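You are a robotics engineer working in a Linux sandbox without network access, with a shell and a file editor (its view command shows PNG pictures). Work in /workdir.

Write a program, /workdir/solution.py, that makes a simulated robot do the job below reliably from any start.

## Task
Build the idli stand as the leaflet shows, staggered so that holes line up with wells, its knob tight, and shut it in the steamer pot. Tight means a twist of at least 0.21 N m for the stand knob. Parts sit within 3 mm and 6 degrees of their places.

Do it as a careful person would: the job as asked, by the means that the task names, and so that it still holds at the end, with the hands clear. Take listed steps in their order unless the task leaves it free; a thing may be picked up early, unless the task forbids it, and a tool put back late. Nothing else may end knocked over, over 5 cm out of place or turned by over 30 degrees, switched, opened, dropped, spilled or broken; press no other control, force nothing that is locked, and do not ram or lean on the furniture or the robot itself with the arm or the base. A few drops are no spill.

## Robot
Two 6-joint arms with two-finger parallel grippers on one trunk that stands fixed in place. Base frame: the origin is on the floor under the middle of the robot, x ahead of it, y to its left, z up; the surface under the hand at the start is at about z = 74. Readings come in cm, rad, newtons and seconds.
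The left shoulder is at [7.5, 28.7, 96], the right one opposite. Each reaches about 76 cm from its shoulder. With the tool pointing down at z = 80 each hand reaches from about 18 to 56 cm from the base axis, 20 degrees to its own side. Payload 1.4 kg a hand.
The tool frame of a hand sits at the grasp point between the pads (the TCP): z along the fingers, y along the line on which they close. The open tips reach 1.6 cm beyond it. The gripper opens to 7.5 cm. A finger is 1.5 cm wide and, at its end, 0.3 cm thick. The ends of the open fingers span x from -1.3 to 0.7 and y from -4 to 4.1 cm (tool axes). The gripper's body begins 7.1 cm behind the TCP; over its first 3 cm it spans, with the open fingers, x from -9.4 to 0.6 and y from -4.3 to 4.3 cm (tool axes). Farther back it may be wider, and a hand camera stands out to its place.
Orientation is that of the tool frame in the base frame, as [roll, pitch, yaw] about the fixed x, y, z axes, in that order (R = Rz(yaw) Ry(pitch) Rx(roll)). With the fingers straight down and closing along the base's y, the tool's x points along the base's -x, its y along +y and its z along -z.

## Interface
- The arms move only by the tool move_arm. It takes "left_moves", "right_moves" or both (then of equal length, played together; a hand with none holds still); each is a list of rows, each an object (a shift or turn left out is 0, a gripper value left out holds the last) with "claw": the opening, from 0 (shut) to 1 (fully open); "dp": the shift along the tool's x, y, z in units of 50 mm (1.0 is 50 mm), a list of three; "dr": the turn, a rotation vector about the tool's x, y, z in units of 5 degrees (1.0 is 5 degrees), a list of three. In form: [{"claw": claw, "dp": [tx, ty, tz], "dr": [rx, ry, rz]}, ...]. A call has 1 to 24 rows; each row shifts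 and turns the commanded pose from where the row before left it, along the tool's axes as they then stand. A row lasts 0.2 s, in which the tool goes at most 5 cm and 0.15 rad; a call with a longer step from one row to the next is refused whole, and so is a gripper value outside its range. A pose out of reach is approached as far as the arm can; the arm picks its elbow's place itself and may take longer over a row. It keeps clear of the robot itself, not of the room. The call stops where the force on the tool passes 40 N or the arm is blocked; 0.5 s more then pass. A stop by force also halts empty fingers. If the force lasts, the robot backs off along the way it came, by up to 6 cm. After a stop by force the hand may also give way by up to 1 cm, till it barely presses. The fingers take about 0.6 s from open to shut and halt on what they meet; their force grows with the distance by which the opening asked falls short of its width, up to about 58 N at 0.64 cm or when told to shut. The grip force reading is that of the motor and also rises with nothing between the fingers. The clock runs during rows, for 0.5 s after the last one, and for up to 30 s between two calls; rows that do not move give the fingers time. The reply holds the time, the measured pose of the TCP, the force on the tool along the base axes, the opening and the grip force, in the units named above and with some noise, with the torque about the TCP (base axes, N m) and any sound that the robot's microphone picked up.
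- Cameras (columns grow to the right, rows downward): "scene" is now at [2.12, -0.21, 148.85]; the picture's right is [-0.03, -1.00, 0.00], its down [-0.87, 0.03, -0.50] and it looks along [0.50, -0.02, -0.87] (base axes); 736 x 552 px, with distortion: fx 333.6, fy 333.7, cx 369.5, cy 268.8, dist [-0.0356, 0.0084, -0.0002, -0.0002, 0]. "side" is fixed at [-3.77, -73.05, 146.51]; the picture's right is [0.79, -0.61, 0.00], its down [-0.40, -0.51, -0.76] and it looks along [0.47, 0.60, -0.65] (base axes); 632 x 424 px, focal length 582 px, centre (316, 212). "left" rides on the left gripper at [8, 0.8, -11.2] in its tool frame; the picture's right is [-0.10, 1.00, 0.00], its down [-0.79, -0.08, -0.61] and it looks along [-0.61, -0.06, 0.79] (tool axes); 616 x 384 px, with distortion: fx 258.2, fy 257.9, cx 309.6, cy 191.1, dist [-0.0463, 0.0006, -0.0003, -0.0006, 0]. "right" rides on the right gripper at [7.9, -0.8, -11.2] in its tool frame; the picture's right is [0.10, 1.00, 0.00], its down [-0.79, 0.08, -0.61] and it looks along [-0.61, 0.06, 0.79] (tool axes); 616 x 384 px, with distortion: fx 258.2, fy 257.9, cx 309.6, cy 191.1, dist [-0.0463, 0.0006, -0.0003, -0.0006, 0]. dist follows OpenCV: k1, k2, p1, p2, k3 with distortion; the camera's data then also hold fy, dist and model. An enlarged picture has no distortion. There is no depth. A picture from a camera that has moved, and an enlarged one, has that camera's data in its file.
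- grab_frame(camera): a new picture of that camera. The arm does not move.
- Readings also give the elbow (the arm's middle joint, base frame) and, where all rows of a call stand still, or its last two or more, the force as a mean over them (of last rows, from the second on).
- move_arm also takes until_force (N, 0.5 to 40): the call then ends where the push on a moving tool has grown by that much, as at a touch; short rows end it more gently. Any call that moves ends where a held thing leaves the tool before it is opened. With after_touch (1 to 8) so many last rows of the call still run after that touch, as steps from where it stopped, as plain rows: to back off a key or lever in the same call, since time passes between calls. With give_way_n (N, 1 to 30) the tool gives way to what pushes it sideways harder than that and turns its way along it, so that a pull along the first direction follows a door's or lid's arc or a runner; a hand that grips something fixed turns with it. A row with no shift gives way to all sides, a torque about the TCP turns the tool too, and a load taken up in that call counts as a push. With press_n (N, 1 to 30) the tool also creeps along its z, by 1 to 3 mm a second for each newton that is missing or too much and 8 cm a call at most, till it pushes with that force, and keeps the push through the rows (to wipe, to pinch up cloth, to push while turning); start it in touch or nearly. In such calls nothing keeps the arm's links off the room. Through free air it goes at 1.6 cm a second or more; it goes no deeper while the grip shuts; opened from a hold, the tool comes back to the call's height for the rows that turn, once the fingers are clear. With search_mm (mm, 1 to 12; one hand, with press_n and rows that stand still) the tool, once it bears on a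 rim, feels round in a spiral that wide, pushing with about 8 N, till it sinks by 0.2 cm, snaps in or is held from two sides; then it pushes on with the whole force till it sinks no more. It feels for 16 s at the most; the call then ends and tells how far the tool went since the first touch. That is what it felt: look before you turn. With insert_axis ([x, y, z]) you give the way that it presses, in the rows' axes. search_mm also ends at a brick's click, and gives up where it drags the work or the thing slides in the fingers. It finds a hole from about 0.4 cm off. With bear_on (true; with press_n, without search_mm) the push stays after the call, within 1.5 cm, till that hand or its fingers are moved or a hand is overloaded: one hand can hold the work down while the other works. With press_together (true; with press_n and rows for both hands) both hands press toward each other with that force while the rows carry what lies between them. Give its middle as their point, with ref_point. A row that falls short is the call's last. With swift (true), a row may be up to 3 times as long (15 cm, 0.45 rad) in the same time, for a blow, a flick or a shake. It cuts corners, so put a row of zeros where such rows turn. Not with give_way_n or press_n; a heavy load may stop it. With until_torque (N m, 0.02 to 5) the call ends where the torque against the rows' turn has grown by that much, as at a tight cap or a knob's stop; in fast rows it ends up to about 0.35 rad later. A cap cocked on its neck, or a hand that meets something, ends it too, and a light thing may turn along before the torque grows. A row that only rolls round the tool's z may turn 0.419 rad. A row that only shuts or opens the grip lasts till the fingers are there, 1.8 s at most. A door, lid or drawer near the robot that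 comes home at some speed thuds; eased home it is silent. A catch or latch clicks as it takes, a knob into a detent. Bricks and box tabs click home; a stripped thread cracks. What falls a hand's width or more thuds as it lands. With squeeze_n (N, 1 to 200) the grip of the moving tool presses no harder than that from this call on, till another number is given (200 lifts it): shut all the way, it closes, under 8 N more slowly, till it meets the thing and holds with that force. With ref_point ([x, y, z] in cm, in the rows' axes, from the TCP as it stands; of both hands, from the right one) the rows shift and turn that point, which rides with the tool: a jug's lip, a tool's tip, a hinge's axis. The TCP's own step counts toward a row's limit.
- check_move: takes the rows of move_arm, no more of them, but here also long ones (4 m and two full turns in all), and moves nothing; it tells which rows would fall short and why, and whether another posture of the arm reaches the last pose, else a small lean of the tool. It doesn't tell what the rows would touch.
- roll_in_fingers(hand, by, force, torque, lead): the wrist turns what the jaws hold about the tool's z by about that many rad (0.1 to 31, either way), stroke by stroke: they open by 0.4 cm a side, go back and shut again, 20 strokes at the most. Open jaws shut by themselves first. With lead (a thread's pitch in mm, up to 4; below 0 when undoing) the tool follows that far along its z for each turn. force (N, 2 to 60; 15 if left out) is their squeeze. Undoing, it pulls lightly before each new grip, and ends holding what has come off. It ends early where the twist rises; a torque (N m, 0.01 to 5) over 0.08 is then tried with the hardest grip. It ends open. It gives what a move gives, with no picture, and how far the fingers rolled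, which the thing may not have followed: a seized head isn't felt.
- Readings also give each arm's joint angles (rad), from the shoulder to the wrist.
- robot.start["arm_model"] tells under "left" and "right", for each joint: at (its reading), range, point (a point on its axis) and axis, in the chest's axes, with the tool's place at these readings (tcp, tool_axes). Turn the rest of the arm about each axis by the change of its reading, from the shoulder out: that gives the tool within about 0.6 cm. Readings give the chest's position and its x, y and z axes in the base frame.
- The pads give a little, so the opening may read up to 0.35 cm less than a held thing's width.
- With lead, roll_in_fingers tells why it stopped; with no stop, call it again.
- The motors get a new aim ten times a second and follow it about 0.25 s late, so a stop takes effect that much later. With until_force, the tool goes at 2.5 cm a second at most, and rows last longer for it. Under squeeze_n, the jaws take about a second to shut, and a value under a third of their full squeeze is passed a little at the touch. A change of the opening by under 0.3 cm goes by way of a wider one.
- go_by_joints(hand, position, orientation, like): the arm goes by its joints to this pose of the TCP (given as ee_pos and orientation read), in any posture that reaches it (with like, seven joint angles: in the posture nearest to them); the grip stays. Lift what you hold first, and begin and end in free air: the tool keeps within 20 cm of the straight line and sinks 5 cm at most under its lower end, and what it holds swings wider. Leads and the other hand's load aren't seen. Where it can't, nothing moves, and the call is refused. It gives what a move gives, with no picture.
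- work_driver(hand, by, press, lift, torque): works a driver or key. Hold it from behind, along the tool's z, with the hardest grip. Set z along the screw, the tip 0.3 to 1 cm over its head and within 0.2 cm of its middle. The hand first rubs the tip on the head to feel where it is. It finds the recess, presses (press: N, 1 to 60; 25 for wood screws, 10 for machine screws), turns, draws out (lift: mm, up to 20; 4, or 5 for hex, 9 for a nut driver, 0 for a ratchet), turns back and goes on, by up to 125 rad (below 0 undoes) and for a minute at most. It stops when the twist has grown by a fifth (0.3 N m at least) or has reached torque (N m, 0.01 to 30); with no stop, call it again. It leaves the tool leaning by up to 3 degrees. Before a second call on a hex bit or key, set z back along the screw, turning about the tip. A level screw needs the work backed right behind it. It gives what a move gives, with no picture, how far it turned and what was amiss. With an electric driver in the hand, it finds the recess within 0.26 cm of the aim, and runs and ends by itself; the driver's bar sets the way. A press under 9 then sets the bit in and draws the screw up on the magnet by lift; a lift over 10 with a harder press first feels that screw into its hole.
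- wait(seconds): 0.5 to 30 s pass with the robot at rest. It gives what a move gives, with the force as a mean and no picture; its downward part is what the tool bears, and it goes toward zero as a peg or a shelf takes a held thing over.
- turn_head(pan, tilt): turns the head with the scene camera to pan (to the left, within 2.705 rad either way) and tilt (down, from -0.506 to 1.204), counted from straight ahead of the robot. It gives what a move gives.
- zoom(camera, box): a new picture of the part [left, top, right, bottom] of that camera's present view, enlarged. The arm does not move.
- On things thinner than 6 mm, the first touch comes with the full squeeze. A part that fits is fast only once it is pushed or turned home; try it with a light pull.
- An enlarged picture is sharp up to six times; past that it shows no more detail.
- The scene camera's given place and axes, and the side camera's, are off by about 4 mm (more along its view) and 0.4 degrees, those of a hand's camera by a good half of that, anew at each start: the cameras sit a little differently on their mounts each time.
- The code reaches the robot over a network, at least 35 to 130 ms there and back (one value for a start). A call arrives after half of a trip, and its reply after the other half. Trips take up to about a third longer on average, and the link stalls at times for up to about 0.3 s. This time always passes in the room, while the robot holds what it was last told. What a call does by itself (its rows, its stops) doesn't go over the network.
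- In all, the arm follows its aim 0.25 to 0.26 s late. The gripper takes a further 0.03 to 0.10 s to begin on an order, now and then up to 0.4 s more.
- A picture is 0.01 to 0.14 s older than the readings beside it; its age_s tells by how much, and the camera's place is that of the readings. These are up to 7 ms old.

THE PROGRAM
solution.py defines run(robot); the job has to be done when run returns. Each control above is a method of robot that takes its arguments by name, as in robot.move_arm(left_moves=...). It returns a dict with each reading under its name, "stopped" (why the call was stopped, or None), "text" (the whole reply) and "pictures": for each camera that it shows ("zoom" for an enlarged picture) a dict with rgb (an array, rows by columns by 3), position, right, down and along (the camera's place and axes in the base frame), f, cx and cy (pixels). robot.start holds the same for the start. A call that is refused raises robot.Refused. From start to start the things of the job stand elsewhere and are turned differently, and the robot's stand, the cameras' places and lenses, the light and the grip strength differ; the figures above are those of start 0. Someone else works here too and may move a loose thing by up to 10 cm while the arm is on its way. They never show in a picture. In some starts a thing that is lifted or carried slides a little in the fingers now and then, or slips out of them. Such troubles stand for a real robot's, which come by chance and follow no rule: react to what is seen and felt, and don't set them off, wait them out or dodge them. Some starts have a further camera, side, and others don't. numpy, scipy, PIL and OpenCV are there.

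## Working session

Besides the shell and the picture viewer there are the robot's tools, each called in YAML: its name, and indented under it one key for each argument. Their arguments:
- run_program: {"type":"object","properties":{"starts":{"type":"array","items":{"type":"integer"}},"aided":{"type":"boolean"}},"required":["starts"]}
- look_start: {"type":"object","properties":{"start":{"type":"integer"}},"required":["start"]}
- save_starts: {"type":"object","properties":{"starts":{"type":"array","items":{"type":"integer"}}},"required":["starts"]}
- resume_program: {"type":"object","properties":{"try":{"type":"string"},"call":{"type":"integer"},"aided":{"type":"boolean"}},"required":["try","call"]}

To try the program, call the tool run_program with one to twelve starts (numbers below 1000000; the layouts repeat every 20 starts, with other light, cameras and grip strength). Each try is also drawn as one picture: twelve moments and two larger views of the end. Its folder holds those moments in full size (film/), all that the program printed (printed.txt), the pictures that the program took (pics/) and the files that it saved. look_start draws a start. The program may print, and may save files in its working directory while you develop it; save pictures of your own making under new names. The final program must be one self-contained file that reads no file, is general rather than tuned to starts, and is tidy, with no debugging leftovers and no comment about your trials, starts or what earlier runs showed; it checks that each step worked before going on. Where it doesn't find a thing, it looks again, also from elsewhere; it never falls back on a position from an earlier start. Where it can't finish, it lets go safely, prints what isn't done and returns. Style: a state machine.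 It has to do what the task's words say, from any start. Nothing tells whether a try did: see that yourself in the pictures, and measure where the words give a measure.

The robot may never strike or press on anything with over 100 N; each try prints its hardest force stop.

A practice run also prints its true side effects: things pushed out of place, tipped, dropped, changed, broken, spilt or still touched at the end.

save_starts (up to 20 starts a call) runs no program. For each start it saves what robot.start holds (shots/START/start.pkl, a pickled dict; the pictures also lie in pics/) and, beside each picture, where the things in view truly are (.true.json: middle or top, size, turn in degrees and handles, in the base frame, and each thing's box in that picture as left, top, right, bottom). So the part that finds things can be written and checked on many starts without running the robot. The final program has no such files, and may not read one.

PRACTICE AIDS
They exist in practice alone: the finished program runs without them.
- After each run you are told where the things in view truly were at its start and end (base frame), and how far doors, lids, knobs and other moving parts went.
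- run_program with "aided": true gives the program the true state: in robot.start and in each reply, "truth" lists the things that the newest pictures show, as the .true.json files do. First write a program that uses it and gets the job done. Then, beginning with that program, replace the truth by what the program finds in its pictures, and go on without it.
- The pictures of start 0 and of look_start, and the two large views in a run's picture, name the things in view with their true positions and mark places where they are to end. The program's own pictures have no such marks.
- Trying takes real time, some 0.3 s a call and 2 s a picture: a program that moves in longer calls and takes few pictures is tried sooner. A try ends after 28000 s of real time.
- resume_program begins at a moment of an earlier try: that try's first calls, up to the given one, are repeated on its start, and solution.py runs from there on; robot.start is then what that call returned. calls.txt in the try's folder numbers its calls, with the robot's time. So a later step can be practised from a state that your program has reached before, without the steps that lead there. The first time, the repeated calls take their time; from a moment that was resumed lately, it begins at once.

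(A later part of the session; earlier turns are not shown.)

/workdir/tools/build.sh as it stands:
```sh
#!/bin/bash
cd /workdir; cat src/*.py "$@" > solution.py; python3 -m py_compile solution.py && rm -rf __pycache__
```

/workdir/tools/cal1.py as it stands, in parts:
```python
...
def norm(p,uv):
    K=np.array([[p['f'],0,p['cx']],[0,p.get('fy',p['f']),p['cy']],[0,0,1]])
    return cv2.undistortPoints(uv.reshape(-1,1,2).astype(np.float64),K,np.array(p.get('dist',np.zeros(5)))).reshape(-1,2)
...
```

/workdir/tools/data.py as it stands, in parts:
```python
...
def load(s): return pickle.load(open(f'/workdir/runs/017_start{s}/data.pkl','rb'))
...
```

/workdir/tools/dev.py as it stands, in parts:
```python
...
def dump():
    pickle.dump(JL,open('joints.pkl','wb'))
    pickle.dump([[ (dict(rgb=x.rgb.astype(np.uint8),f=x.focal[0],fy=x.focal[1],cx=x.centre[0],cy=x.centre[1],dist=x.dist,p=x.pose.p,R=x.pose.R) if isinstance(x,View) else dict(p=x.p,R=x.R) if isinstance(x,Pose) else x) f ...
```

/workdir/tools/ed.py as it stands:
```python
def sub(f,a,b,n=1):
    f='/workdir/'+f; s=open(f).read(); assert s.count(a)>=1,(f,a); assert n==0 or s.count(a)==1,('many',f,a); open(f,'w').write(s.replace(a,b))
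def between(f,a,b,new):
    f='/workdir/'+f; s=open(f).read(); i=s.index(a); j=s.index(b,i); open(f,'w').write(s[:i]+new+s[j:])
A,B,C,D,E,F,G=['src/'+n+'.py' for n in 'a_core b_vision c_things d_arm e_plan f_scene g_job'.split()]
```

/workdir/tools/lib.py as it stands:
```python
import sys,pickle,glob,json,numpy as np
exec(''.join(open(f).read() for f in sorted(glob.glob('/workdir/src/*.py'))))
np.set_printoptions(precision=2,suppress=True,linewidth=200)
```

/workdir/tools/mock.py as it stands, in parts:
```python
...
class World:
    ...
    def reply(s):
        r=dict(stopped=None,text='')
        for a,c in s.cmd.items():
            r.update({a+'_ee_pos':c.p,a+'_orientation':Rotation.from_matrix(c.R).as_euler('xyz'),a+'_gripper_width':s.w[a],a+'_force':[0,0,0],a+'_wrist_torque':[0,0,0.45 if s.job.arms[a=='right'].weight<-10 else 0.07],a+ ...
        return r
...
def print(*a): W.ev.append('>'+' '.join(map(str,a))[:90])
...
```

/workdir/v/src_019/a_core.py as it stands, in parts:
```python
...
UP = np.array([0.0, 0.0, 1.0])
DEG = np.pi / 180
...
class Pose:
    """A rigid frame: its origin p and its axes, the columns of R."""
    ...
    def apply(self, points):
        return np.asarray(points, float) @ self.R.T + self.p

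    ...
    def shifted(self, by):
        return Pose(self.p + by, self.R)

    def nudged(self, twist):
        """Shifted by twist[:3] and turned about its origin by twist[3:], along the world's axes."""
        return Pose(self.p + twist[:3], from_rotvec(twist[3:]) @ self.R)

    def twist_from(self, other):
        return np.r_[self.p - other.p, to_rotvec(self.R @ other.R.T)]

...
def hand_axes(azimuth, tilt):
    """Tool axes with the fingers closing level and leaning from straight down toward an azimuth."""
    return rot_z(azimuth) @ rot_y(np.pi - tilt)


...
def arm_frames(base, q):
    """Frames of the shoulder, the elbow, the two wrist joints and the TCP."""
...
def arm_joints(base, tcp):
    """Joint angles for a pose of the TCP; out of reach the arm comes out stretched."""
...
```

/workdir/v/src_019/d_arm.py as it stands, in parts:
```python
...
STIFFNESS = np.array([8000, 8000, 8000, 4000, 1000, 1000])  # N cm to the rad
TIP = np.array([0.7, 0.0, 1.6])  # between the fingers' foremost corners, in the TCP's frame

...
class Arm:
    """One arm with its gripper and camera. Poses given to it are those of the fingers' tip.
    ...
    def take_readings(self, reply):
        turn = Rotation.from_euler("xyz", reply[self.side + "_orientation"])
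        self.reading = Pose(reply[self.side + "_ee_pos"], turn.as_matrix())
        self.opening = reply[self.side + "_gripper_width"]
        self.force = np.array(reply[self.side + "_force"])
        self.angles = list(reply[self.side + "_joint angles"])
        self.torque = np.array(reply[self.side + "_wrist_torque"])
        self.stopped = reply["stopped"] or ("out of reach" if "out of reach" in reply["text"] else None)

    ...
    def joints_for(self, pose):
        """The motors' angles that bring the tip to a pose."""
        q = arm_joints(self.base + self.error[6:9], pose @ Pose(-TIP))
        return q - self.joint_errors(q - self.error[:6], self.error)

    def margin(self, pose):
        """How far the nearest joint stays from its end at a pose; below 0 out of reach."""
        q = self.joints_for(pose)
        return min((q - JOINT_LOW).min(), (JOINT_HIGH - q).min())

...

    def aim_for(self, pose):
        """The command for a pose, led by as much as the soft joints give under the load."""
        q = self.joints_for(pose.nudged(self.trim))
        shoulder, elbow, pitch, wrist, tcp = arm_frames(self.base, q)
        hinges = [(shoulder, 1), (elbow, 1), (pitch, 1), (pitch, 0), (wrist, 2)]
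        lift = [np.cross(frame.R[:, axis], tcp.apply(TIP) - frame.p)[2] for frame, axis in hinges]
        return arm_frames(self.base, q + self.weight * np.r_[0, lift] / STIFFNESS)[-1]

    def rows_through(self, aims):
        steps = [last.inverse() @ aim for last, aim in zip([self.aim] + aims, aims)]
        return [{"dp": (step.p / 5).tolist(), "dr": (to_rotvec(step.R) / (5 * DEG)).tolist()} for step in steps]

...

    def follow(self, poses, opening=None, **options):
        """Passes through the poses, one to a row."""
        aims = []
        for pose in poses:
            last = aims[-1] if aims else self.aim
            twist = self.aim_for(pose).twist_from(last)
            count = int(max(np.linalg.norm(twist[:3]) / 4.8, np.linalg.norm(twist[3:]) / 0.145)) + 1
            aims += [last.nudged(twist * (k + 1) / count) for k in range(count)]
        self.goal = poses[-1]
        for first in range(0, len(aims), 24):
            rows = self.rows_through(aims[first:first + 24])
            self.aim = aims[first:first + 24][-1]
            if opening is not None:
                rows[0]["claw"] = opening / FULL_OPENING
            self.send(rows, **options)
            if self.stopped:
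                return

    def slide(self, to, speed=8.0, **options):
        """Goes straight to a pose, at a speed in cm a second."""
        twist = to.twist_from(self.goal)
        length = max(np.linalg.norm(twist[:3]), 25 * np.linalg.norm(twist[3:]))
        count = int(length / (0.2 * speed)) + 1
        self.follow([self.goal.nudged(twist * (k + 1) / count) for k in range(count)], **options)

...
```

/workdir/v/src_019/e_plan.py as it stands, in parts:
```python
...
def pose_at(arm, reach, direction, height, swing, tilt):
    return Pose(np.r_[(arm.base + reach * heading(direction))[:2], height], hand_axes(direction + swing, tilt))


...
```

```bash
cd /workdir; for s in 41 44; do awk '/== tighten/{c++} c>=1' runs/019_start$s/log.txt | awk '/built stand/{c++} c>=1' | grep -E "^==|built|settle|grip|slide|^       stand" | cut -c1-165 | sed -n 1,42p; echo; done
```

```text
    built stand [ 47.51 -13.63  88.8 ] right [44.57 21.5  90.7   0.   40.  ] -> put_in_pot
    settle 589 [ 47.48 -13.56  93.55] lag [-0.03 -0.1   0.15  0.07  0.07  0.42] F [5.2 1.6 1. ] T [-0.07  0.08 -0.03] trim [ 0.07 -0.66 -0.49]
    sight built stand [ 47.52 -13.85  88.5 ] off [ 0.01 -0.22 -0.3 ] ERR [ 0.02 -0.25 -0.3 ] tilt 0
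    slide 591 [ 47.43 -13.82  91.8 ] lag [ 0.03 -0.05 -0.2  -0.03 -0.09  0.04] F [-0.9  0.   1.2] T [-0.01  0.01 -0.04]
    slide 592 [ 47.5  -13.85  90.89] lag [-0.05 -0.02  0.01  0.03 -0.13  0.08] F [-0.2 -0.7  1.8] T [-0.01  0.08 -0.02]
    slide 593 [ 47.44 -13.89  90.43] lag [ 0.01  0.02 -0.03  0.03 -0.13  0.08] F [-0.7  0.8  1.6] T [-0.05  0.06 -0.03]
    settle 593 [ 47.44 -13.89  90.43] lag [ 0.01  0.02 -0.03  0.03 -0.13  0.08] F [-0.7  0.8  1.6] T [-0.05  0.06 -0.03] trim [ 0.08 -0.78 -0.42]
    grip 594 opening 2.81 [ 47.46 -13.86  90.39] lag [ 0.   -0.01  0.01 -0.05  0.02 -0.3 ] F [0.9 0.1 2.9] T [-0.06  0.04  0.02]
== put_in_pot call 595 t 751 real 2827 cpu 42
    slide 596 [ 46.55 -14.1   92.42] lag [ 0.91  0.24  0.98  0.96 -2.59 -0.39] F [-1.4 -0.8 -9.8] T [ 0.02 -0.05  0.03]
    settle 599 [ 49.49 -36.88 108.34] lag [ 0.22 -0.06  0.05 -0.32 -0.26 -0.08] F [ 0.2  0.4 -6.1] T [-0.03  0.13 -0.02] trim [ 1.28 -1.04  0.09]
    slide 601 [ 49.49 -36.98 108.26] lag [ 0.09 -0.02 -0.05 -0.37 -0.11 -0.02] F [-0.6 -0.6 -7.6] T [ 0.    0.06 -0.01]
    settle 601 [ 49.49 -36.98 108.26] lag [ 0.09 -0.02 -0.05 -0.37 -0.11 -0.02] F [-0.6 -0.6 -7.6] T [ 0.    0.06 -0.01] trim [ 1.28 -1.04  0.09]
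    slide 603 [ 49.54 -36.95 102.81] lag [ 0.1   0.02  0.14 -0.51 -0.56  0.07] F [ 3.7 -0.6 -3.4] T [0.03 0.16 0.  ]
    settle 603 [ 49.54 -36.95 102.81] lag [ 0.1   0.02  0.14 -0.51 -0.56  0.07] F [ 3.7 -0.6 -3.4] T [0.03 0.16 0.  ] trim [ 1.28 -1.04  0.09]
    slide 604 [ 49.52 -37.02  96.9 ] lag [ 0.12  0.09  0.04 -0.48 -0.39  0.07] F [ 4.2 -0.8 -3.1] T [0.05 0.2  0.02]
    settle 604 [ 49.52 -37.02  96.9 ] lag [ 0.12  0.09  0.04 -0.48 -0.39  0.07] F [ 4.2 -0.8 -3.1] T [0.05 0.2  0.02] trim [ 1.28 -1.04  0.09]
    slide 605 [ 49.63 -37.09  91.83] lag [ 0.01  0.15 -0.39 -0.4   0.12  0.06] F [-1.9  0.4 -2.7] T [ 0.04  0.2  -0.01]
    settle 608 [ 49.58 -36.91  91.41] lag [ 0.06 -0.02  0.04  0.04 -0.23 -0.16] F [-3.2  0.7 -6.7] T [0.02 0.07 0.  ] trim [ 1.29 -0.84 -0.01]
    slide 610 [ 49.58 -36.9   91.42] lag [ 0.03 -0.04  0.05 -0.   -0.24 -0.02] F [-1.2 -0.6 -6.9] T [0.   0.02 0.01]
    settle 611 [ 49.58 -36.95  91.46] lag [ 0.03  0.02  0.01 -0.   -0.24  0.09] F [-2.2  0.5 -7. ] T [0.   0.05 0.02] trim [ 1.32 -0.87  0.03]
    slide 613 [ 49.7  -36.93  91.46] lag [-0.11 -0.04  0.03  0.07  0.01 -0.15] F [ 2.3 -1.1 -6.2] T [-0.01  0.07  0.03]
    settle 617 [ 49.59 -36.97  91.46] lag [-0.01  0.    0.04 -0.12 -0.08 -0.07] F [ 0.8  0.3 -7. ] T [-0.01  0.04  0.  ] trim [ 1.28 -0.9   0.28]
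    slide 619 [ 49.61 -37.02  91.34] lag [-0.02  0.05 -0.34 -0.07  0.26  0.04] F [ 1.5  0.2 -5.3] T [ 0.    0.09 -0.01]
== recover call 621 t 779 real 2934 cpu 43 the right arm was stopped: out of reach
    grip 622 opening 6.00 [ 49.38 -36.93  90.74] lag [-0.   -0.01 -0.   -0.    0.   -0.  ] F [ 0.3 -0.5  0.6] T [0.   0.03 0.01]
== look call 622 t 780 real 2936 cpu 43
    slide 623 [ 50.64 -37.06  95.57] lag [-1.26  0.12 -0.57 -0.03 -0.13  0.06] F [ 3.4 -0.9 -0.2] T [-0.03 -0.06 -0.01]
       stand [ 49.55 -36.82  74.4 ] yaw 0 lean 0.0
== pick call 633 t 785 real 2959 cpu 45
    built stand [ 49.55 -36.82  89.2 ] right [44.43 -8.79 91.1  14.89 71.  ] -> put_in_pot
    settle 635 [ 49.86 -36.8   94.06] lag [ 0.02  0.02  0.04  0.06 -0.03 -0.03] F [-0.4 -0.2  1.3] T [0.   0.04 0.02] trim [-0.04  0.19 -0.26]
    sight built stand [ 49.36 -36.97  88.73] off [-0.19 -0.15 -0.47] ERR [-0.14 -0.17 -0.47] tilt 0
    slide 637 [ 49.8  -36.87  91.88] lag [-0.11 -0.06 -0.05 -0.   -0.15 -0.07] F [ 1.3 -1.1 -0.8] T [-0.04  0.02  0.01]
    slide 638 [ 49.71 -36.8   91.11] lag [-0.01 -0.12  0.01 -0.01 -0.14  0.04] F [-0.5 -0.5  2.9] T [0.01 0.15 0.02]
    slide 639 [ 49.77 -36.95  90.53] lag [-0.07  0.02  0.1   0.13  0.39  0.12] F [0.9 0.6 1.9] T [ 0.    0.11 -0.02]
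    settle 639 [ 49.77 -36.95  90.53] lag [-0.07  0.02  0.1   0.13  0.39  0.12] F [0.9 0.6 1.9] T [ 0.    0.11 -0.02] trim [-0.05  0.07 -0.2 ]
    grip 640 opening 2.83 [ 49.72 -36.99  90.49] lag [-0.02  0.07  0.14 -0.25  0.36  0.29] F [ 0.   0.1 -0.3] T [0.12 0.07 0.01]
== put_in_pot call 641 t 798 real 2986 cpu 45
    slide 642 [ 49.74 -36.96  90.73] lag [ 0.4  -0.04  0.73 -0.26 -1.61  0.  ] F [-2.1  0.7 -6.6] T [-0.14 -0.1   0.04]
    settle 646 [ 50.06 -36.97  91.36] lag [ 0.07 -0.03  0.1  -0.25 -0.23 -0.03] F [ 0.2 -0.2 -6.8] T [-0.02  0.05 -0.03] trim [ 0.92 -0.17  1.62]
    slide 648 [ 50.03 -37.07  91.39] lag [-0.07 -0.06 -0.15 -0.68  0.08  0.18] F [-0.3  1.4 -6.4] T [-0.01  0.04 -0.06]

    built stand [44.88 -4.91 88.8 ] right [46.19 32.84 90.7   0.   40.  ] -> put_in_pot
    settle 584 [44.67 -5.02 93.66] lag [ 0.15  0.08  0.04 -0.17  0.01 -0.36] F [-0.3 -0.9  0.9] T [-0.06  0.02  0.02] trim [ 0.34  0.29 -0.43]
    sight built stand [44.87 -5.02 88.49] off [-0.01 -0.11 -0.31] ERR [ 0.07  0.28 -0.31] tilt 0
    slide 586 [44.88 -4.89 91.8 ] lag [-0.07 -0.16 -0.21  0.11  0.14  0.02] F [0.2 0.7 1. ] T [-0.03  0.06  0.06]
    slide 587 [44.77 -5.06 90.69] lag [ 0.04  0.01  0.2   0.24 -0.06  0.02] F [0.5 0.1 1.1] T [-0.04  0.07  0.01]
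    slide 588 [44.8  -5.01 90.48] lag [ 0.01 -0.04 -0.09  0.17  0.04  0.02] F [0.3 0.4 1.9] T [-0.03  0.08 -0.02]
    settle 588 [44.8  -5.01 90.48] lag [ 0.01 -0.04 -0.09  0.17  0.04  0.02] F [0.3 0.4 1.9] T [-0.03  0.08 -0.02] trim [ 0.5   0.27 -0.41]
    grip 589 opening 2.78 [44.91 -5.   90.47] lag [-0.09 -0.06 -0.08  0.02  0.28  0.02] F [1.5 1.3 1.1] T [-0.04  0.17  0.01]
== put_in_pot call 590 t 682 real 2424 cpu 42
    slide 591 [44.1  -5.53 92.61] lag [ 0.71  0.48  0.78  1.28 -2.09  0.12] F [-2.3 -1.7 -7.8] T [ 0.04 -0.04  0.01]
    settle 594 [ 49.64 -26.59 108.6 ] lag [ 0.13  0.04 -0.12 -0.28  0.04 -0.21] F [ 1.8  0.4 -3.5] T [0.04 0.06 0.04] trim [1.42 0.13 0.07]
    slide 596 [ 49.66 -26.73 108.58] lag [ 0.1   0.05 -0.12 -0.2  -0.06 -0.09] F [ 0.9  0.5 -4.3] T [ 0.08  0.05 -0.01]
    settle 596 [ 49.66 -26.73 108.58] lag [ 0.1   0.05 -0.12 -0.2  -0.06 -0.09] F [ 0.9  0.5 -4.3] T [ 0.08  0.05 -0.01] trim [1.42 0.13 0.07]
    slide 598 [ 49.54 -26.7  102.82] lag [ 0.19  0.08  0.26 -0.21 -0.76 -0.07] F [ 4.5  0.  -2.7] T [0.04 0.1  0.01]
    settle 600 [ 49.85 -26.66 103.15] lag [-0.12  0.04 -0.07 -0.01  0.46 -0.04] F [ 3.5 -0.1 -4.1] T [-0.01  0.08  0.  ] trim [1.6  0.26 0.42]
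    slide 601 [ 49.89 -26.69  97.49] lag [-0.16  0.07 -0.41 -0.02  0.58  0.07] F [ 1.7  0.1 -5. ] T [ 0.    0.14 -0.02]
    settle 602 [ 49.8  -26.61  97.25] lag [-0.06 -0.01 -0.17 -0.01  0.47  0.07] F [ 4.7 -0.5 -3.1] T [0.   0.15 0.06] trim [1.48 0.32 0.1 ]
    slide 603 [ 49.87 -26.62  91.84] lag [-0.13 -0.   -0.26 -0.1   0.58 -0.  ] F [ 1.  -0.2 -2.7] T [-0.02  0.2   0.07]
    settle 605 [ 49.78 -26.59  91.56] lag [-0.04 -0.03  0.02 -0.06  0.11 -0.17] F [-0.9 -0.5 -6. ] T [0.03 0.04 0.  ] trim [ 1.29  0.33 -0.12]
    slide 607 [ 49.78 -26.6   91.56] lag [-0.07 -0.02  0.02  0.03  0.12 -0.18] F [-2.6  0.4 -6.2] T [ 0.06  0.   -0.01]
    settle 611 [ 49.76 -26.6   91.5 ] lag [-0.06 -0.02  0.08 -0.1   0.07  0.16] F [ 4.3 -0.3 -6.7] T [0.01 0.06 0.04] trim [1.28 0.36 0.16]
    slide 613 [ 49.7  -26.59  91.15] lag [ 0.01 -0.03 -0.07 -0.11  0.18  0.16] F [ 2.3  0.7 -5.6] T [0.05 0.1  0.  ]
    grip 615 opening 4.52 [ 50.29 -26.56  91.31] lag [-0.58 -0.05 -0.23 -0.12  1.78  0.1 ] F [ 0.4 -0.4  0.8] T [0.04 0.12 0.03]
    slide 616 [ 50.65 -26.54  94.93] lag [-0.95 -0.07  0.15 -0.09  2.46  0.12] F [-6.1 -0.1 -3.5] T [ 0.01 -0.07  0.02]
== look call 616 t 710 real 2531 cpu 43
       stand [ 49.51 -26.45  74.4 ] yaw 0 lean 0.0
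== pick call 626 t 714 real 2552 cpu 45
    built stand [ 49.51 -26.45  89.2 ] right [43.58  4.66 91.1   0.   40.  ] -> put_in_pot
    settle 628 [ 49.38 -26.6   94.08] lag [ 0.07  0.15  0.02 -0.1   0.17 -0.48] F [ 0.  -0.7  0.1] T [0.05 0.02 0.01] trim [ 0.14  0.27 -0.42]
    sight built stand [ 49.49 -26.62  88.82] off [-0.02 -0.17 -0.38] ERR [ 0.09  0.28 -0.38] tilt 0
    slide 630 [ 49.48 -26.59  91.98] lag [-0.06 -0.02 -0.06  0.26 -0.07 -0.07] F [0.7 0.2 3.3] T [ 0.    0.13 -0.03]
    slide 631 [ 49.42 -26.59  91.16] lag [ 0.   -0.03  0.06  0.25 -0.    0.21] F [ 5.4 -0.6  2.4] T [0.03 0.11 0.06]
    slide 632 [ 49.43 -26.46  90.66] lag [-0.01 -0.15  0.05 -0.08 -0.2  -0.08] F [ 5.8 -0.1  1.3] T [0.03 0.1  0.  ]
    settle 633 [ 49.39 -26.61  90.6 ] lag [ 0.03 -0.01  0.12 -0.12 -0.31  0.17] F [1.1 0.7 0.4] T [ 0.    0.03 -0.05] trim [ 0.19  0.26 -0.36]
    grip 634 opening 2.82 [ 49.37 -26.7   90.59] lag [ 0.06  0.09  0.12  0.01 -0.3   0.34] F [-0.4  0.3  0.7] T [ 0.15  0.04 -0.02]
== put_in_pot call 635 t 727 real 2575 cpu 45
    slide 636 [ 49.26 -26.49  91.29] lag [ 0.36 -0.12  0.19 -0.03 -0.85 -0.01] F [-4.9  0.4 -8.4] T [-0.01 -0.18  0.02]
    settle 640 [ 49.39 -26.6   91.44] lag [ 0.23 -0.01  0.04 -0.04 -0.63 -0.02] F [-2.6  0.1 -5.8] T [-0.01  0.02  0.  ] trim [1.27 0.22 0.08]
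    slide 642 [ 49.72 -26.65  91.51] lag [-0.1  -0.05 -0.18 -0.09  0.01  0.23] F [ 2.6  0.3 -5.4] T [-0.01  0.07  0.  ]
    settle 646 [ 49.59 -26.69  91.26] lag [ 0.03 -0.02  0.08 -0.08 -0.06 -0.11] F [ 0.8 -0.3 -6. ] T [0.03 0.04 0.04] trim [1.23 0.22 0.08]
    slide 648 [ 49.61 -26.62  91.27] lag [-0.02  0.03  0.08 -0.11 -0.19  0.14] F [-1.3 -1.6 -8.6] T [ 0.04 -0.04  0.03]
    settle 652 [ 49.52 -26.55  91.35] lag [ 0.07 -0.04 -0.    0.11 -0.11  0.21] F [-0.7 -0.4 -7.9] T [-0.01 -0.04  0.04] trim [1.39 0.31 0.56]
```

```bash
cd /workdir; cat > v/x2.py <<'EOF'
exec(open('/workdir/tools/lib.py').read())
def torques(base,q,F,T):
    sh,el,pi,wr,tcp=arm_frames(base,q)
    H=[(base,UP),(sh.p,sh.R[:,1]),(el.p,el.R[:,1]),(pi.p,pi.R[:,1]),(wr.p,pi.R[:,0]),(wr.p,wr.R[:,2])]
    return np.array([a@(np.cross(tcp.p-p,F)+100*T) for p,a in H])
X=[];Y=[]
for s in (41,43,45):
    D=pickle.load(open(f'runs/020_start{s}/fric.pkl','rb'))
    for side in('left','right'):
        for tag in '01':
            E=[d for d in D if d['side']==side and d['tag']==tag]
            A=np.array([d['ang'] for d in E])[:,[0,1,3,4,5,6]]; Q=np.array([d['q'] for d in E]); C=np.array([d['cmd'] for d in E])
            A=A*np.sign([np.corrcoef(np.diff(A[:,j]),np.diff(Q[:,j]))[0,1] for j in range(6)])
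            x=C-A; y=np.array([torques(d['base'],d['q'],d['F'],d['T']) for d in E])
            X.append(x-x.mean(0)); Y.append(y-y.mean(0))
            if side=='left': print(s,tag,(X[-1]*Y[-1]).sum(0)/(X[-1]**2).sum(0))
X=np.vstack(X);Y=np.vstack(Y); K=(X*Y).sum(0)/(X**2).sum(0); print(K, np.std(Y-K*X,0)/np.sqrt((X**2).sum(0)), X.std(0)*1000)
EOF
python3 v/x2.py
```

```text
41 0 [ -2465.52   2139.34 -12680.28  -2722.42    297.39   -557.06]
41 1 [-4981.23 -3938.35 -1877.53 -3435.94   -87.88  -663.96]
43 0 [-3740.88 -1399.53 -6522.56 -4695.77  -246.82  -581.54]
43 1 [-5852.08 -5793.05  2969.69 -7768.53  -538.06  -687.56]
45 0 [-5002.07  1437.53 -9994.75 -2127.06    17.35  -417.59]
45 1 [ -372.97   763.82 -1828.2   -786.85  -641.45  -583.01]
[-3080.29 -1930.36 -3740.81 -2331.81  -291.98  -557.83] [ 413.64  612.12 1165.51  907.65  107.47   53.85] [3.03 5.46 5.68 5.31 4.34 4.13]
```

```bash
cd /workdir; cat > v/e1.py <<'EOF'
exec(open('/workdir/tools/ed.py').read())
sub(D,'''TIP = np.array([0.7''','''STICTION = np.array([2.5, 5.5, 3.5, 4.3, 3.8, 3.5]) / 1000  # how far friction keeps a joint behind its command
TIP = np.array([0.7''')
sub(D,'''        self.force = np.array(reply[self.side + "_force"])
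''','')
between(D,'    def aim_for(self, pose):','    def rows_through','''    def aim_for(self, pose, ways=0.0):
        """The command for a pose, led by what the soft joints give under the load and to friction.

        ways tells for each joint, from -1 to 1, which way it is turning.
        """
        q = self.joints_for(pose.nudged(self.trim))
        shoulder, elbow, pitch, wrist, tcp = arm_frames(self.base, q)
        hinges = [(shoulder, 1), (elbow, 1), (pitch, 1), (pitch, 0), (wrist, 2)]
        lift = [np.cross(frame.R[:, axis], tcp.apply(TIP) - frame.p)[2] for frame, axis in hinges]
        return arm_frames(self.base, q + ways * STICTION + self.weight * np.r_[0, lift] / STIFFNESS)[-1]

''')
between(D,'    def follow(self','        self.goal = poses[-1]','''    def follow(self, poses, opening=None, stride=4.8, **options):
        """Passes through the poses, one to a row, or in more rows where the command's step exceeds the stride."""
        aims, angles, ways = [], arm_joints(self.base, self.reading), np.zeros(6)
        for pose in poses:
            before, angles = angles, self.joints_for(pose)
            ways = np.clip(ways + (angles - before) / 0.002, -1, 1)
            last = aims[-1] if aims else self.aim
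            twist = self.aim_for(pose, ways).twist_from(last)
            count = int(max(np.linalg.norm(twist[:3]) / stride, np.linalg.norm(twist[3:]) / 0.145)) + 1
            aims += [last.nudged(twist * (k + 1) / count) for k in range(count)]
''')
EOF
python3 v/e1.py; cat > v/exp_k.py <<'EOF'


import pickle
def run(robot):
    arms=[Arm(robot,s) for s in ('left','right')]; D=[]; rng=np.random.default_rng(1)
    orig=Arm.send
    def send(arm,rows,**k):
        tr=arm.take_readings
        def keep(r): tr(r); arm.F=np.array(r[arm.side+'_force'])
        arm.take_readings=keep
        try: orig(arm,rows,**k)
        finally: del arm.take_readings
    Arm.send=send
    def rec(arm,tag):
        D.append(dict(side=arm.side,tag=tag,cmd=arm_joints(arm.base,arm.aim),q=arm_joints(arm.base,arm.reading),F=arm.F,T=arm.torque,base=arm.base,lag=arm.lag,trim=arm.trim))
    def sink(arm,pose,heights,gain,tag):
        for h in heights:
            arm.trim=arm.trim+np.clip(gain*arm.lag,-.8,.8); arm.slide(pose.shifted(h*UP),5); rec(arm,(tag,gain,h))
    for arm in arms:
        s=np.sign(arm.base[1])
        for k in range(9):
            reach,tilt=rng.uniform(38,56),rng.choice([25,33,40,47])
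            P=pose_at(arm,reach,s*rng.uniform(-5,15)*DEG,100,rng.uniform(-.4,.4),tilt*DEG)
            if arm.margin(P.shifted(2.2*UP))<.1: continue
            arm.trim=np.zeros(6); arm.slide(P.shifted(2.2*UP),15); rec(arm,('arrive',0,0))
            arm.trim=arm.trim+0.6*arm.lag; arm.follow([arm.goal]*2); rec(arm,('settle',0,0))
            sink(arm,P.shifted(np.r_[rng.normal(size=2)*.25,0]),(1.2,.55,-.75),[0,.35,.7][k%3],'sink')
        arm.trim=np.zeros(6); arm.slide(pose_at(arm,30,s*10*DEG,100,0,20*DEG),15)
    arm=arms[1]
    if robot.start['right_ee_pos'] and PRESS(robot):
        for tilt,swing in ((25,0),(47,0),(40,35)):
            P=Pose([35,-25,74],hand_axes((10+swing)*DEG,tilt*DEG)); arm.weight=0
            arm.slide(P.shifted(12*UP),12); arm.slide(P.shifted(1*UP),8); arm.slide(P.shifted(-.5*UP),3)
            for w in (0,-4,-8,-12,-16,-12,-8,-4,0):
                arm.weight=w; arm.follow([arm.goal]*2,stride=.7); arm.send([{},{},{}]); rec(arm,('press',tilt,w))
            arm.slide(P.shifted(12*UP),12)
    pickle.dump(D,open('fric.pkl','wb'))
def PRESS(robot): return True
EOF
tools/build.sh v/exp_k.py
```

```text
(no output)
```

run_program:
  starts: [41,21,1]
  aided: true

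```text
start 41: the program crashed; ended at 89 s after 79 calls; force stops 1, the hardest at 40 N; side effects: none; picture: runs/021_start41/film.png
truly, at the start (base frame, cm): idli stand middle [45.0, -13.8, 82.1], turned -1.0 degrees; spacer sleeve middle [23.2, -13.9, 75.0], turned 116.0 degrees; idli plate middle [32.8, 24.0, 75.5], turned -93.0 degrees; spacer sleeve middle [36.5, -9.0, 75.0], turned -84.0 degrees; idli plate middle [31.8, 6.0, 75.5], turned -68.0 degrees; spacer sleeve middle [29.3, -15.1, 75.0], turned 170.0 degrees; idli plate middle [50.8, 23.1, 75.5], turned -133.0 degrees; spacer sleeve middle [27.2, -40.1, 75.0], turned -3.0 degrees; idli plate middle [49.9, 5.0, 75.5], turned -83.0 degrees; steamer pot middle [49.7, -37.0, 81.8], turned -45.0 degrees; steamer lid middle [33.2, -50.5, 77.8], turned -90.0 degrees; stand knob middle [21.2, -31.0, 75.6], turned -94.0 degrees; orange tray middle [29.7, -28.5, 74.5], turned -90.0 degrees; teal tray middle [41.3, 14.5, 74.5], turned -93.0 degrees; leaflet middle [72.3, -13.8, 87.3], turned -90.0 degrees
truly, at the end (base frame, cm): idli stand middle [45.0, -13.8, 82.1], turned -1.0 degrees; spacer sleeve middle [23.2, -13.9, 75.0], turned 116.0 degrees; idli plate middle [32.8, 24.0, 75.5], turned -93.0 degrees; spacer sleeve middle [36.5, -9.0, 75.0], turned -84.0 degrees; idli plate middle [31.8, 6.0, 75.5], turned -68.0 degrees; spacer sleeve middle [29.3, -15.1, 75.0], turned 170.0 degrees; idli plate middle [50.8, 23.1, 75.5], turned -133.0 degrees; spacer sleeve middle [27.2, -40.1, 75.0], turned -3.0 degrees; idli plate middle [49.9, 5.0, 75.5], turned -83.0 degrees; steamer pot middle [49.8, -37.0, 81.8], turned -45.0 degrees; steamer lid middle [33.2, -50.5, 77.8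], turned -90.0 degrees; stand knob middle [21.2, -31.0, 75.6], turned -94.0 degrees; orange tray middle [29.7, -28.5, 74.5], turned -90.0 degrees; teal tray middle [41.3, 14.5, 74.5], turned -93.0 degrees; leaflet middle [72.3, -13.8, 87.3], turned -90.0 degrees
Traceback (most recent call last):
  File "solution.py", line 1881, in run
    arm.slide(P.shifted(12*UP),12); arm.slide(P.shifted(1*UP),8); arm.slide(P.shifted(-.5*UP),3)
                                    ~~~~~~~~~^^^^^^^^^^^^^^^^^^^
  File "solution.py", line 687, in slide
    self.follow([self.goal.nudged(twist * (k + 1) / count) for k in range(count)], **options)
    ~~~~~~~~~~~^^^^^^^^^^^^^^^^^^^^^^^^^^^^^^^^^^^^^^^^^^^^^^^^^^^^^^^^^^^^^^^^^^^^^^^^^^^^^^
  File "solution.py", line 678, in follow
    self.send(rows, **options)
    ~~~~~~~~~^^^^^^^^^^^^^^^^^
  File "solution.py", line 1859, in send
    try: orig(arm,rows,**k)
         ~~~~^^^^^^^^^^^^^^
  File "solution.py", line 653, in send
    raise Trouble(f"the {self.side} arm was stopped: {self.stopped}")
<run_path>.Trouble: the right arm was stopped: stopped in row 7 (right hand): the force on the tool passed its limit at 40 N (the readings are from after the stop); the commanded pose is now the measured one

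start 21: the program ran to its end; ended at 165 s after 143 calls; force stops 0; side effects: none; picture: runs/021_start21/film.png
truly, at the start (base frame, cm): idli stand middle [45.0, -13.8, 82.1], turned -1.0 degrees; spacer sleeve middle [23.2, -13.9, 75.0], turned 116.0 degrees; idli plate middle [32.8, 24.0, 75.5], turned -93.0 degrees; spacer sleeve middle [36.5, -9.0, 75.0], turned -84.0 degrees; idli plate middle [31.8, 6.0, 75.5], turned -68.0 degrees; spacer sleeve middle [29.3, -15.1, 75.0], turned 170.0 degrees; idli plate middle [50.8, 23.1, 75.5], turned -133.0 degrees; spacer sleeve middle [27.2, -40.1, 75.0], turned -3.0 degrees; idli plate middle [49.9, 5.0, 75.5], turned -83.0 degrees; steamer pot middle [49.7, -37.0, 81.8], turned -45.0 degrees; steamer lid middle [33.2, -50.5, 77.8], turned -90.0 degrees; stand knob middle [21.2, -31.0, 75.6], turned -94.0 degrees; teal tray middle [41.3, 14.5, 74.5], turned -93.0 degrees; orange tray middle [29.7, -28.5, 74.5], turned -90.0 degrees
truly, at the end (base frame, cm): idli stand middle [45.0, -13.8, 82.1], turned -1.0 degrees; spacer sleeve middle [23.2, -13.9, 75.0], turned 116.0 degrees; idli plate middle [32.8, 24.0, 75.5], turned -93.0 degrees; spacer sleeve middle [36.5, -9.0, 75.0], turned -84.0 degrees; idli plate middle [31.8, 6.0, 75.5], turned -68.0 degrees; spacer sleeve middle [29.3, -15.1, 75.0], turned 170.0 degrees; idli plate middle [50.8, 23.1, 75.5], turned -133.0 degrees; spacer sleeve middle [27.2, -40.1, 75.0], turned -3.0 degrees; idli plate middle [49.9, 5.0, 75.5], turned -83.0 degrees; steamer pot middle [51.1, -38.1, 81.8], turned -53.0 degrees; steamer lid middle [33.2, -50.5, 77.8], turned -90.0 degrees; stand knob middle [21.2, -31.0, 75.6], turned -94.0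 degrees; orange tray middle [28.9, -28.6, 74.5], turned -86.0 degrees; teal tray middle [41.3, 14.5, 74.5], turned -93.0 degrees; leaflet middle [72.3, -13.8, 87.3], turned -90.0 degrees

start 1: the program ran to its end; ended at 173 s after 143 calls; force stops 0; side effects: none; picture: runs/021_start1/film.png
truly, at the start (base frame, cm): idli stand middle [45.0, -13.8, 82.1], turned -1.0 degrees; spacer sleeve middle [23.2, -13.9, 75.0], turned 116.0 degrees; idli plate middle [32.8, 24.0, 75.5], turned -93.0 degrees; spacer sleeve middle [36.5, -9.0, 75.0], turned -84.0 degrees; idli plate middle [31.8, 6.0, 75.5], turned -68.0 degrees; spacer sleeve middle [29.3, -15.1, 75.0], turned 170.0 degrees; idli plate middle [50.8, 23.1, 75.5], turned -133.0 degrees; spacer sleeve middle [27.2, -40.1, 75.0], turned -3.0 degrees; idli plate middle [49.9, 5.0, 75.5], turned -83.0 degrees; steamer pot middle [49.7, -37.0, 81.8], turned -45.0 degrees; steamer lid middle [33.2, -50.5, 77.8], turned -90.0 degrees; stand knob middle [21.2, -31.0, 75.6], turned -94.0 degrees; orange tray middle [29.7, -28.5, 74.5], turned -90.0 degrees; teal tray middle [41.3, 14.5, 74.5], turned -93.0 degrees; leaflet middle [72.3, -13.8, 87.3], turned -90.0 degrees
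truly, at the end (base frame, cm): idli stand middle [45.0, -13.8, 82.1], turned -1.0 degrees; spacer sleeve middle [23.2, -13.9, 75.0], turned 116.0 degrees; idli plate middle [32.8, 24.0, 75.5], turned -93.0 degrees; spacer sleeve middle [36.5, -9.0, 75.0], turned -84.0 degrees; idli plate middle [31.8, 6.0, 75.5], turned -68.0 degrees; spacer sleeve middle [29.3, -15.1, 75.0], turned 170.0 degrees; idli plate middle [50.8, 23.1, 75.5], turned -133.0 degrees; spacer sleeve middle [27.2, -40.1, 75.0], turned -3.0 degrees; idli plate middle [49.9, 5.0, 75.5], turned -83.0 degrees; steamer pot middle [51.1, -38.1, 81.8], turned -52.0 degrees; steamer lid middle [33.2, -50.5, 77.8], turned -90.0 degrees; stand knob middle [21.2, -31.0, 75.6], turned -94.0 degrees; orange tray middle [28.9, -28.7, 74.5], turned -86.0 degrees; teal tray middle [41.3, 14.5, 74.5], turned -93.0 degrees; leaflet middle [72.3, -13.8, 87.3], turned -90.0 degrees
```

```bash
cd /workdir; cat > v/x3.py <<'EOF'
exec(open('/workdir/tools/lib.py').read())
def torques(base,q,F,T):
    sh,el,pi,wr,tcp=arm_frames(base,q)
    H=[(base,UP),(sh.p,sh.R[:,1]),(el.p,el.R[:,1]),(pi.p,pi.R[:,1]),(wr.p,pi.R[:,0]),(wr.p,wr.R[:,2])]
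    return np.array([a@(np.cross(tcp.p-p,F)+100*T) for p,a in H])
D=sum([pickle.load(open(f'runs/021_start{s}/fric.pkl','rb')) for s in (21,1)],[])
for tag in sorted({d['tag'] for d in D if d['tag'][0]!='press'}):
    L=np.array([d['lag'][:3] for d in D if d['tag']==tag]); print(tag,len(L),'mean',L.mean(0),'rms',np.sqrt((L**2).mean(0)),'max',abs(L).max(0))
P=[d for d in D if d['tag'][0]=='press']
X=np.array([d['cmd']-d['q'] for d in P]); Y=np.array([torques(d['base'],d['q'],d['F'],d['T']) for d in P])
for d,x,y in list(zip(P,X,Y))[:27]: print(d['tag'],np.round(x*1000),np.round(y),d['F'])
for j in range(6): print(j,np.polyfit(X[:,j],Y[:,j],1))
EOF
python3 v/x3.py
```

```text
('arrive', 0, 0) 30 mean [ 0.05 -0.    0.06] rms [0.12 0.08 0.11] max [0.23 0.18 0.25]
('settle', 0, 0) 30 mean [-0.    0.04  0.01] rms [0.08 0.07 0.09] max [0.26 0.17 0.26]
('sink', 0, -0.75) 10 mean [-0.   -0.01 -0.  ] rms [0.08 0.07 0.12] max [0.15 0.1  0.2 ]
('sink', 0, 0.55) 10 mean [-0.02  0.03 -0.04] rms [0.06 0.08 0.13] max [0.13 0.17 0.22]
('sink', 0, 1.2) 10 mean [-0.03 -0.02 -0.07] rms [0.06 0.05 0.12] max [0.11 0.1  0.22]
('sink', 0.35, -0.75) 10 mean [-0.01  0.01 -0.07] rms [0.04 0.04 0.13] max [0.06 0.08 0.24]
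('sink', 0.35, 0.55) 10 mean [-0.   -0.03  0.01] rms [0.05 0.08 0.1 ] max [0.09 0.16 0.18]
('sink', 0.35, 1.2) 10 mean [-0.02  0.02  0.01] rms [0.06 0.04 0.08] max [0.09 0.07 0.13]
('sink', 0.7, -0.75) 10 mean [-0.01 -0.03 -0.06] rms [0.05 0.05 0.08] max [0.1  0.09 0.17]
('sink', 0.7, 0.55) 10 mean [0.03 0.04 0.04] rms [0.05 0.08 0.07] max [0.09 0.13 0.14]
('sink', 0.7, 1.2) 10 mean [-0.01 -0.06 -0.05] rms [0.05 0.08 0.13] max [0.1  0.18 0.33]
('press', 25, 0) [ -5.  35.   7.  75. -27.  17.] [  54. -233.  -79.  -46.   30.  -19.] [-3.8  1.3  8.2]
('press', 25, -4) [ -7.  47.  15.  82. -32.  17.] [  25. -304. -131.  -82.   50.  -18.] [-3.9  0.6  9.8]
('press', 25, -8) [-10.  51.  21. 108. -43.  20.] [  78. -388. -174. -106.   34.  -20.] [-4.8  2.  12.6]
('press', 25, -12) [ -4.  22.  16.  92. -20.  -0.] [   9. -156. -156.  -75.   -5.    7.] [1.4 0.7 4. ]
('press', 25, -16) [ -2.  25.  24.  97. -14.  -4.] [  13. -210. -218. -104.   -0.    7.] [2.2 1.1 5.3]
('press', 25, -12) [ -0.  11.  17.  86. -11.   1.] [   9. -106. -156.  -81.   -2.   -1.] [2.5 0.7 1.5]
('press', 25, -8) [ 2. -1. 12. 60. -8.  8.] [  4. -26. -86. -52.   3.  -4.] [ 2.   0.4 -1. ]
('press', 25, -4) [-0. -5.  2. 30. -7.  4.] [  2. -12. -31. -23.  -2.   2.] [ 0.6  0.2 -0.4]
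('press', 25, 0) [-1. -7. -2.  4.  2.  1.] [-11.  39.  45.  15.   7.  -0.] [-0.6 -0.4 -1.2]
('press', 47, 0) [  0.  -1.   6. -11.   5.   3.] [ 49.  27. -19.   7. -27.  10.] [ 0.8  2.  -1.7]
('press', 47, -4) [-0.  5.  4. 32.  4.  3.] [ -2. -85. -69. -52.  -1.   1.] [0.6 0.  2.7]
('press', 47, -8) [-4. 12.  5. 55. -1. -4.] [  0. -28.  -7. -17.  -8.   8.] [-0.4 -0.1  1. ]
('press', 47, -12) [-1. 11. 10. 94.  1. -9.] [ 21. -85. -58. -54. -21.  15.] [0.  0.8 2.6]
('press', 47, -16) [ -3.  21.  15. 119.  -1. -22.] [ -36. -220. -139. -127.    2.   12.] [ 0.7 -1.3  7.8]
('press', 47, -12) [ -4.   8.   9.  98.  -5. -16.] [ -4. -36. -18. -25.  -8.  15.] [-0.3  0.   1. ]
('press', 47, -8) [ -2.   4.   5.  65.  -0. -10.] [ -8. -80. -32. -40.   0.  13.] [-0.4  0.   3.4]
('press', 47, -4) [ 3.  1.  2. 26.  8. -5.] [ 22. -25. -54. -25. -14.   9.] [ 1.   1.1 -0.1]
('press', 47, 0) [ 1. -6. -4. 10.  6.  2.] [ 5. 65. 54. 36. -4.  0.] [-0.6  0.  -2.3]
('press', 40, 0) [-3.  7. -5.  2.  7. -3.] [ 15. -49.  10.   6. -27.   4.] [-1.3  0.1  3. ]
('press', 40, -4) [ -4.  17.   1.  12.  23. -11.] [   1. -137.  -60.  -24.  -35.   10.] [-0.8 -0.2  6.3]
('press', 40, -8) [ -2.  25.   9.  31.  37. -12.] [ -14. -153.  -90.  -39.  -32.    9.] [-0.2 -0.6  6.4]
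('press', 40, -12) [ -1.  33.  10.  57.  55. -17.] [ -26. -241. -142.  -63.  -51.   21.] [-0.3 -0.9 10.1]
('press', 40, -16) [ -2.  44.  15.  75.  71. -24.] [ -14. -332. -178.  -82.  -81.   24.] [-1.  -0.8 14.3]
('press', 40, -12) [ -2.  29.   7.  68.  52. -26.] [ -11. -217.  -93.  -43.  -60.   19.] [-1.4 -0.7  9.9]
('press', 40, -8) [ -1.  15.   3.  52.  39. -21.] [   8. -106.  -21.   -8.  -41.   18.] [-1.4  0.1  5.5]
('press', 40, -4) [ -2.   4.  -2.  33.  27. -16.] [-14. -56. -38. -15. -12.   6.] [ 0.1 -0.5  2.3]
('press', 40, 0) [-2. -6. -6.  8.  6. -2.] [ 18.  48.  60.  28. -10.   4.] [-0.9  0.4 -1.2]
0 [-3515.68    -0.81]
1 [-6876.79   -15.6 ]
2 [-7834.08    -5.5 ]
3 [-975.54   14.1 ]
4 [-977.52   -3.9 ]
5 [-906.62    2.05]
```

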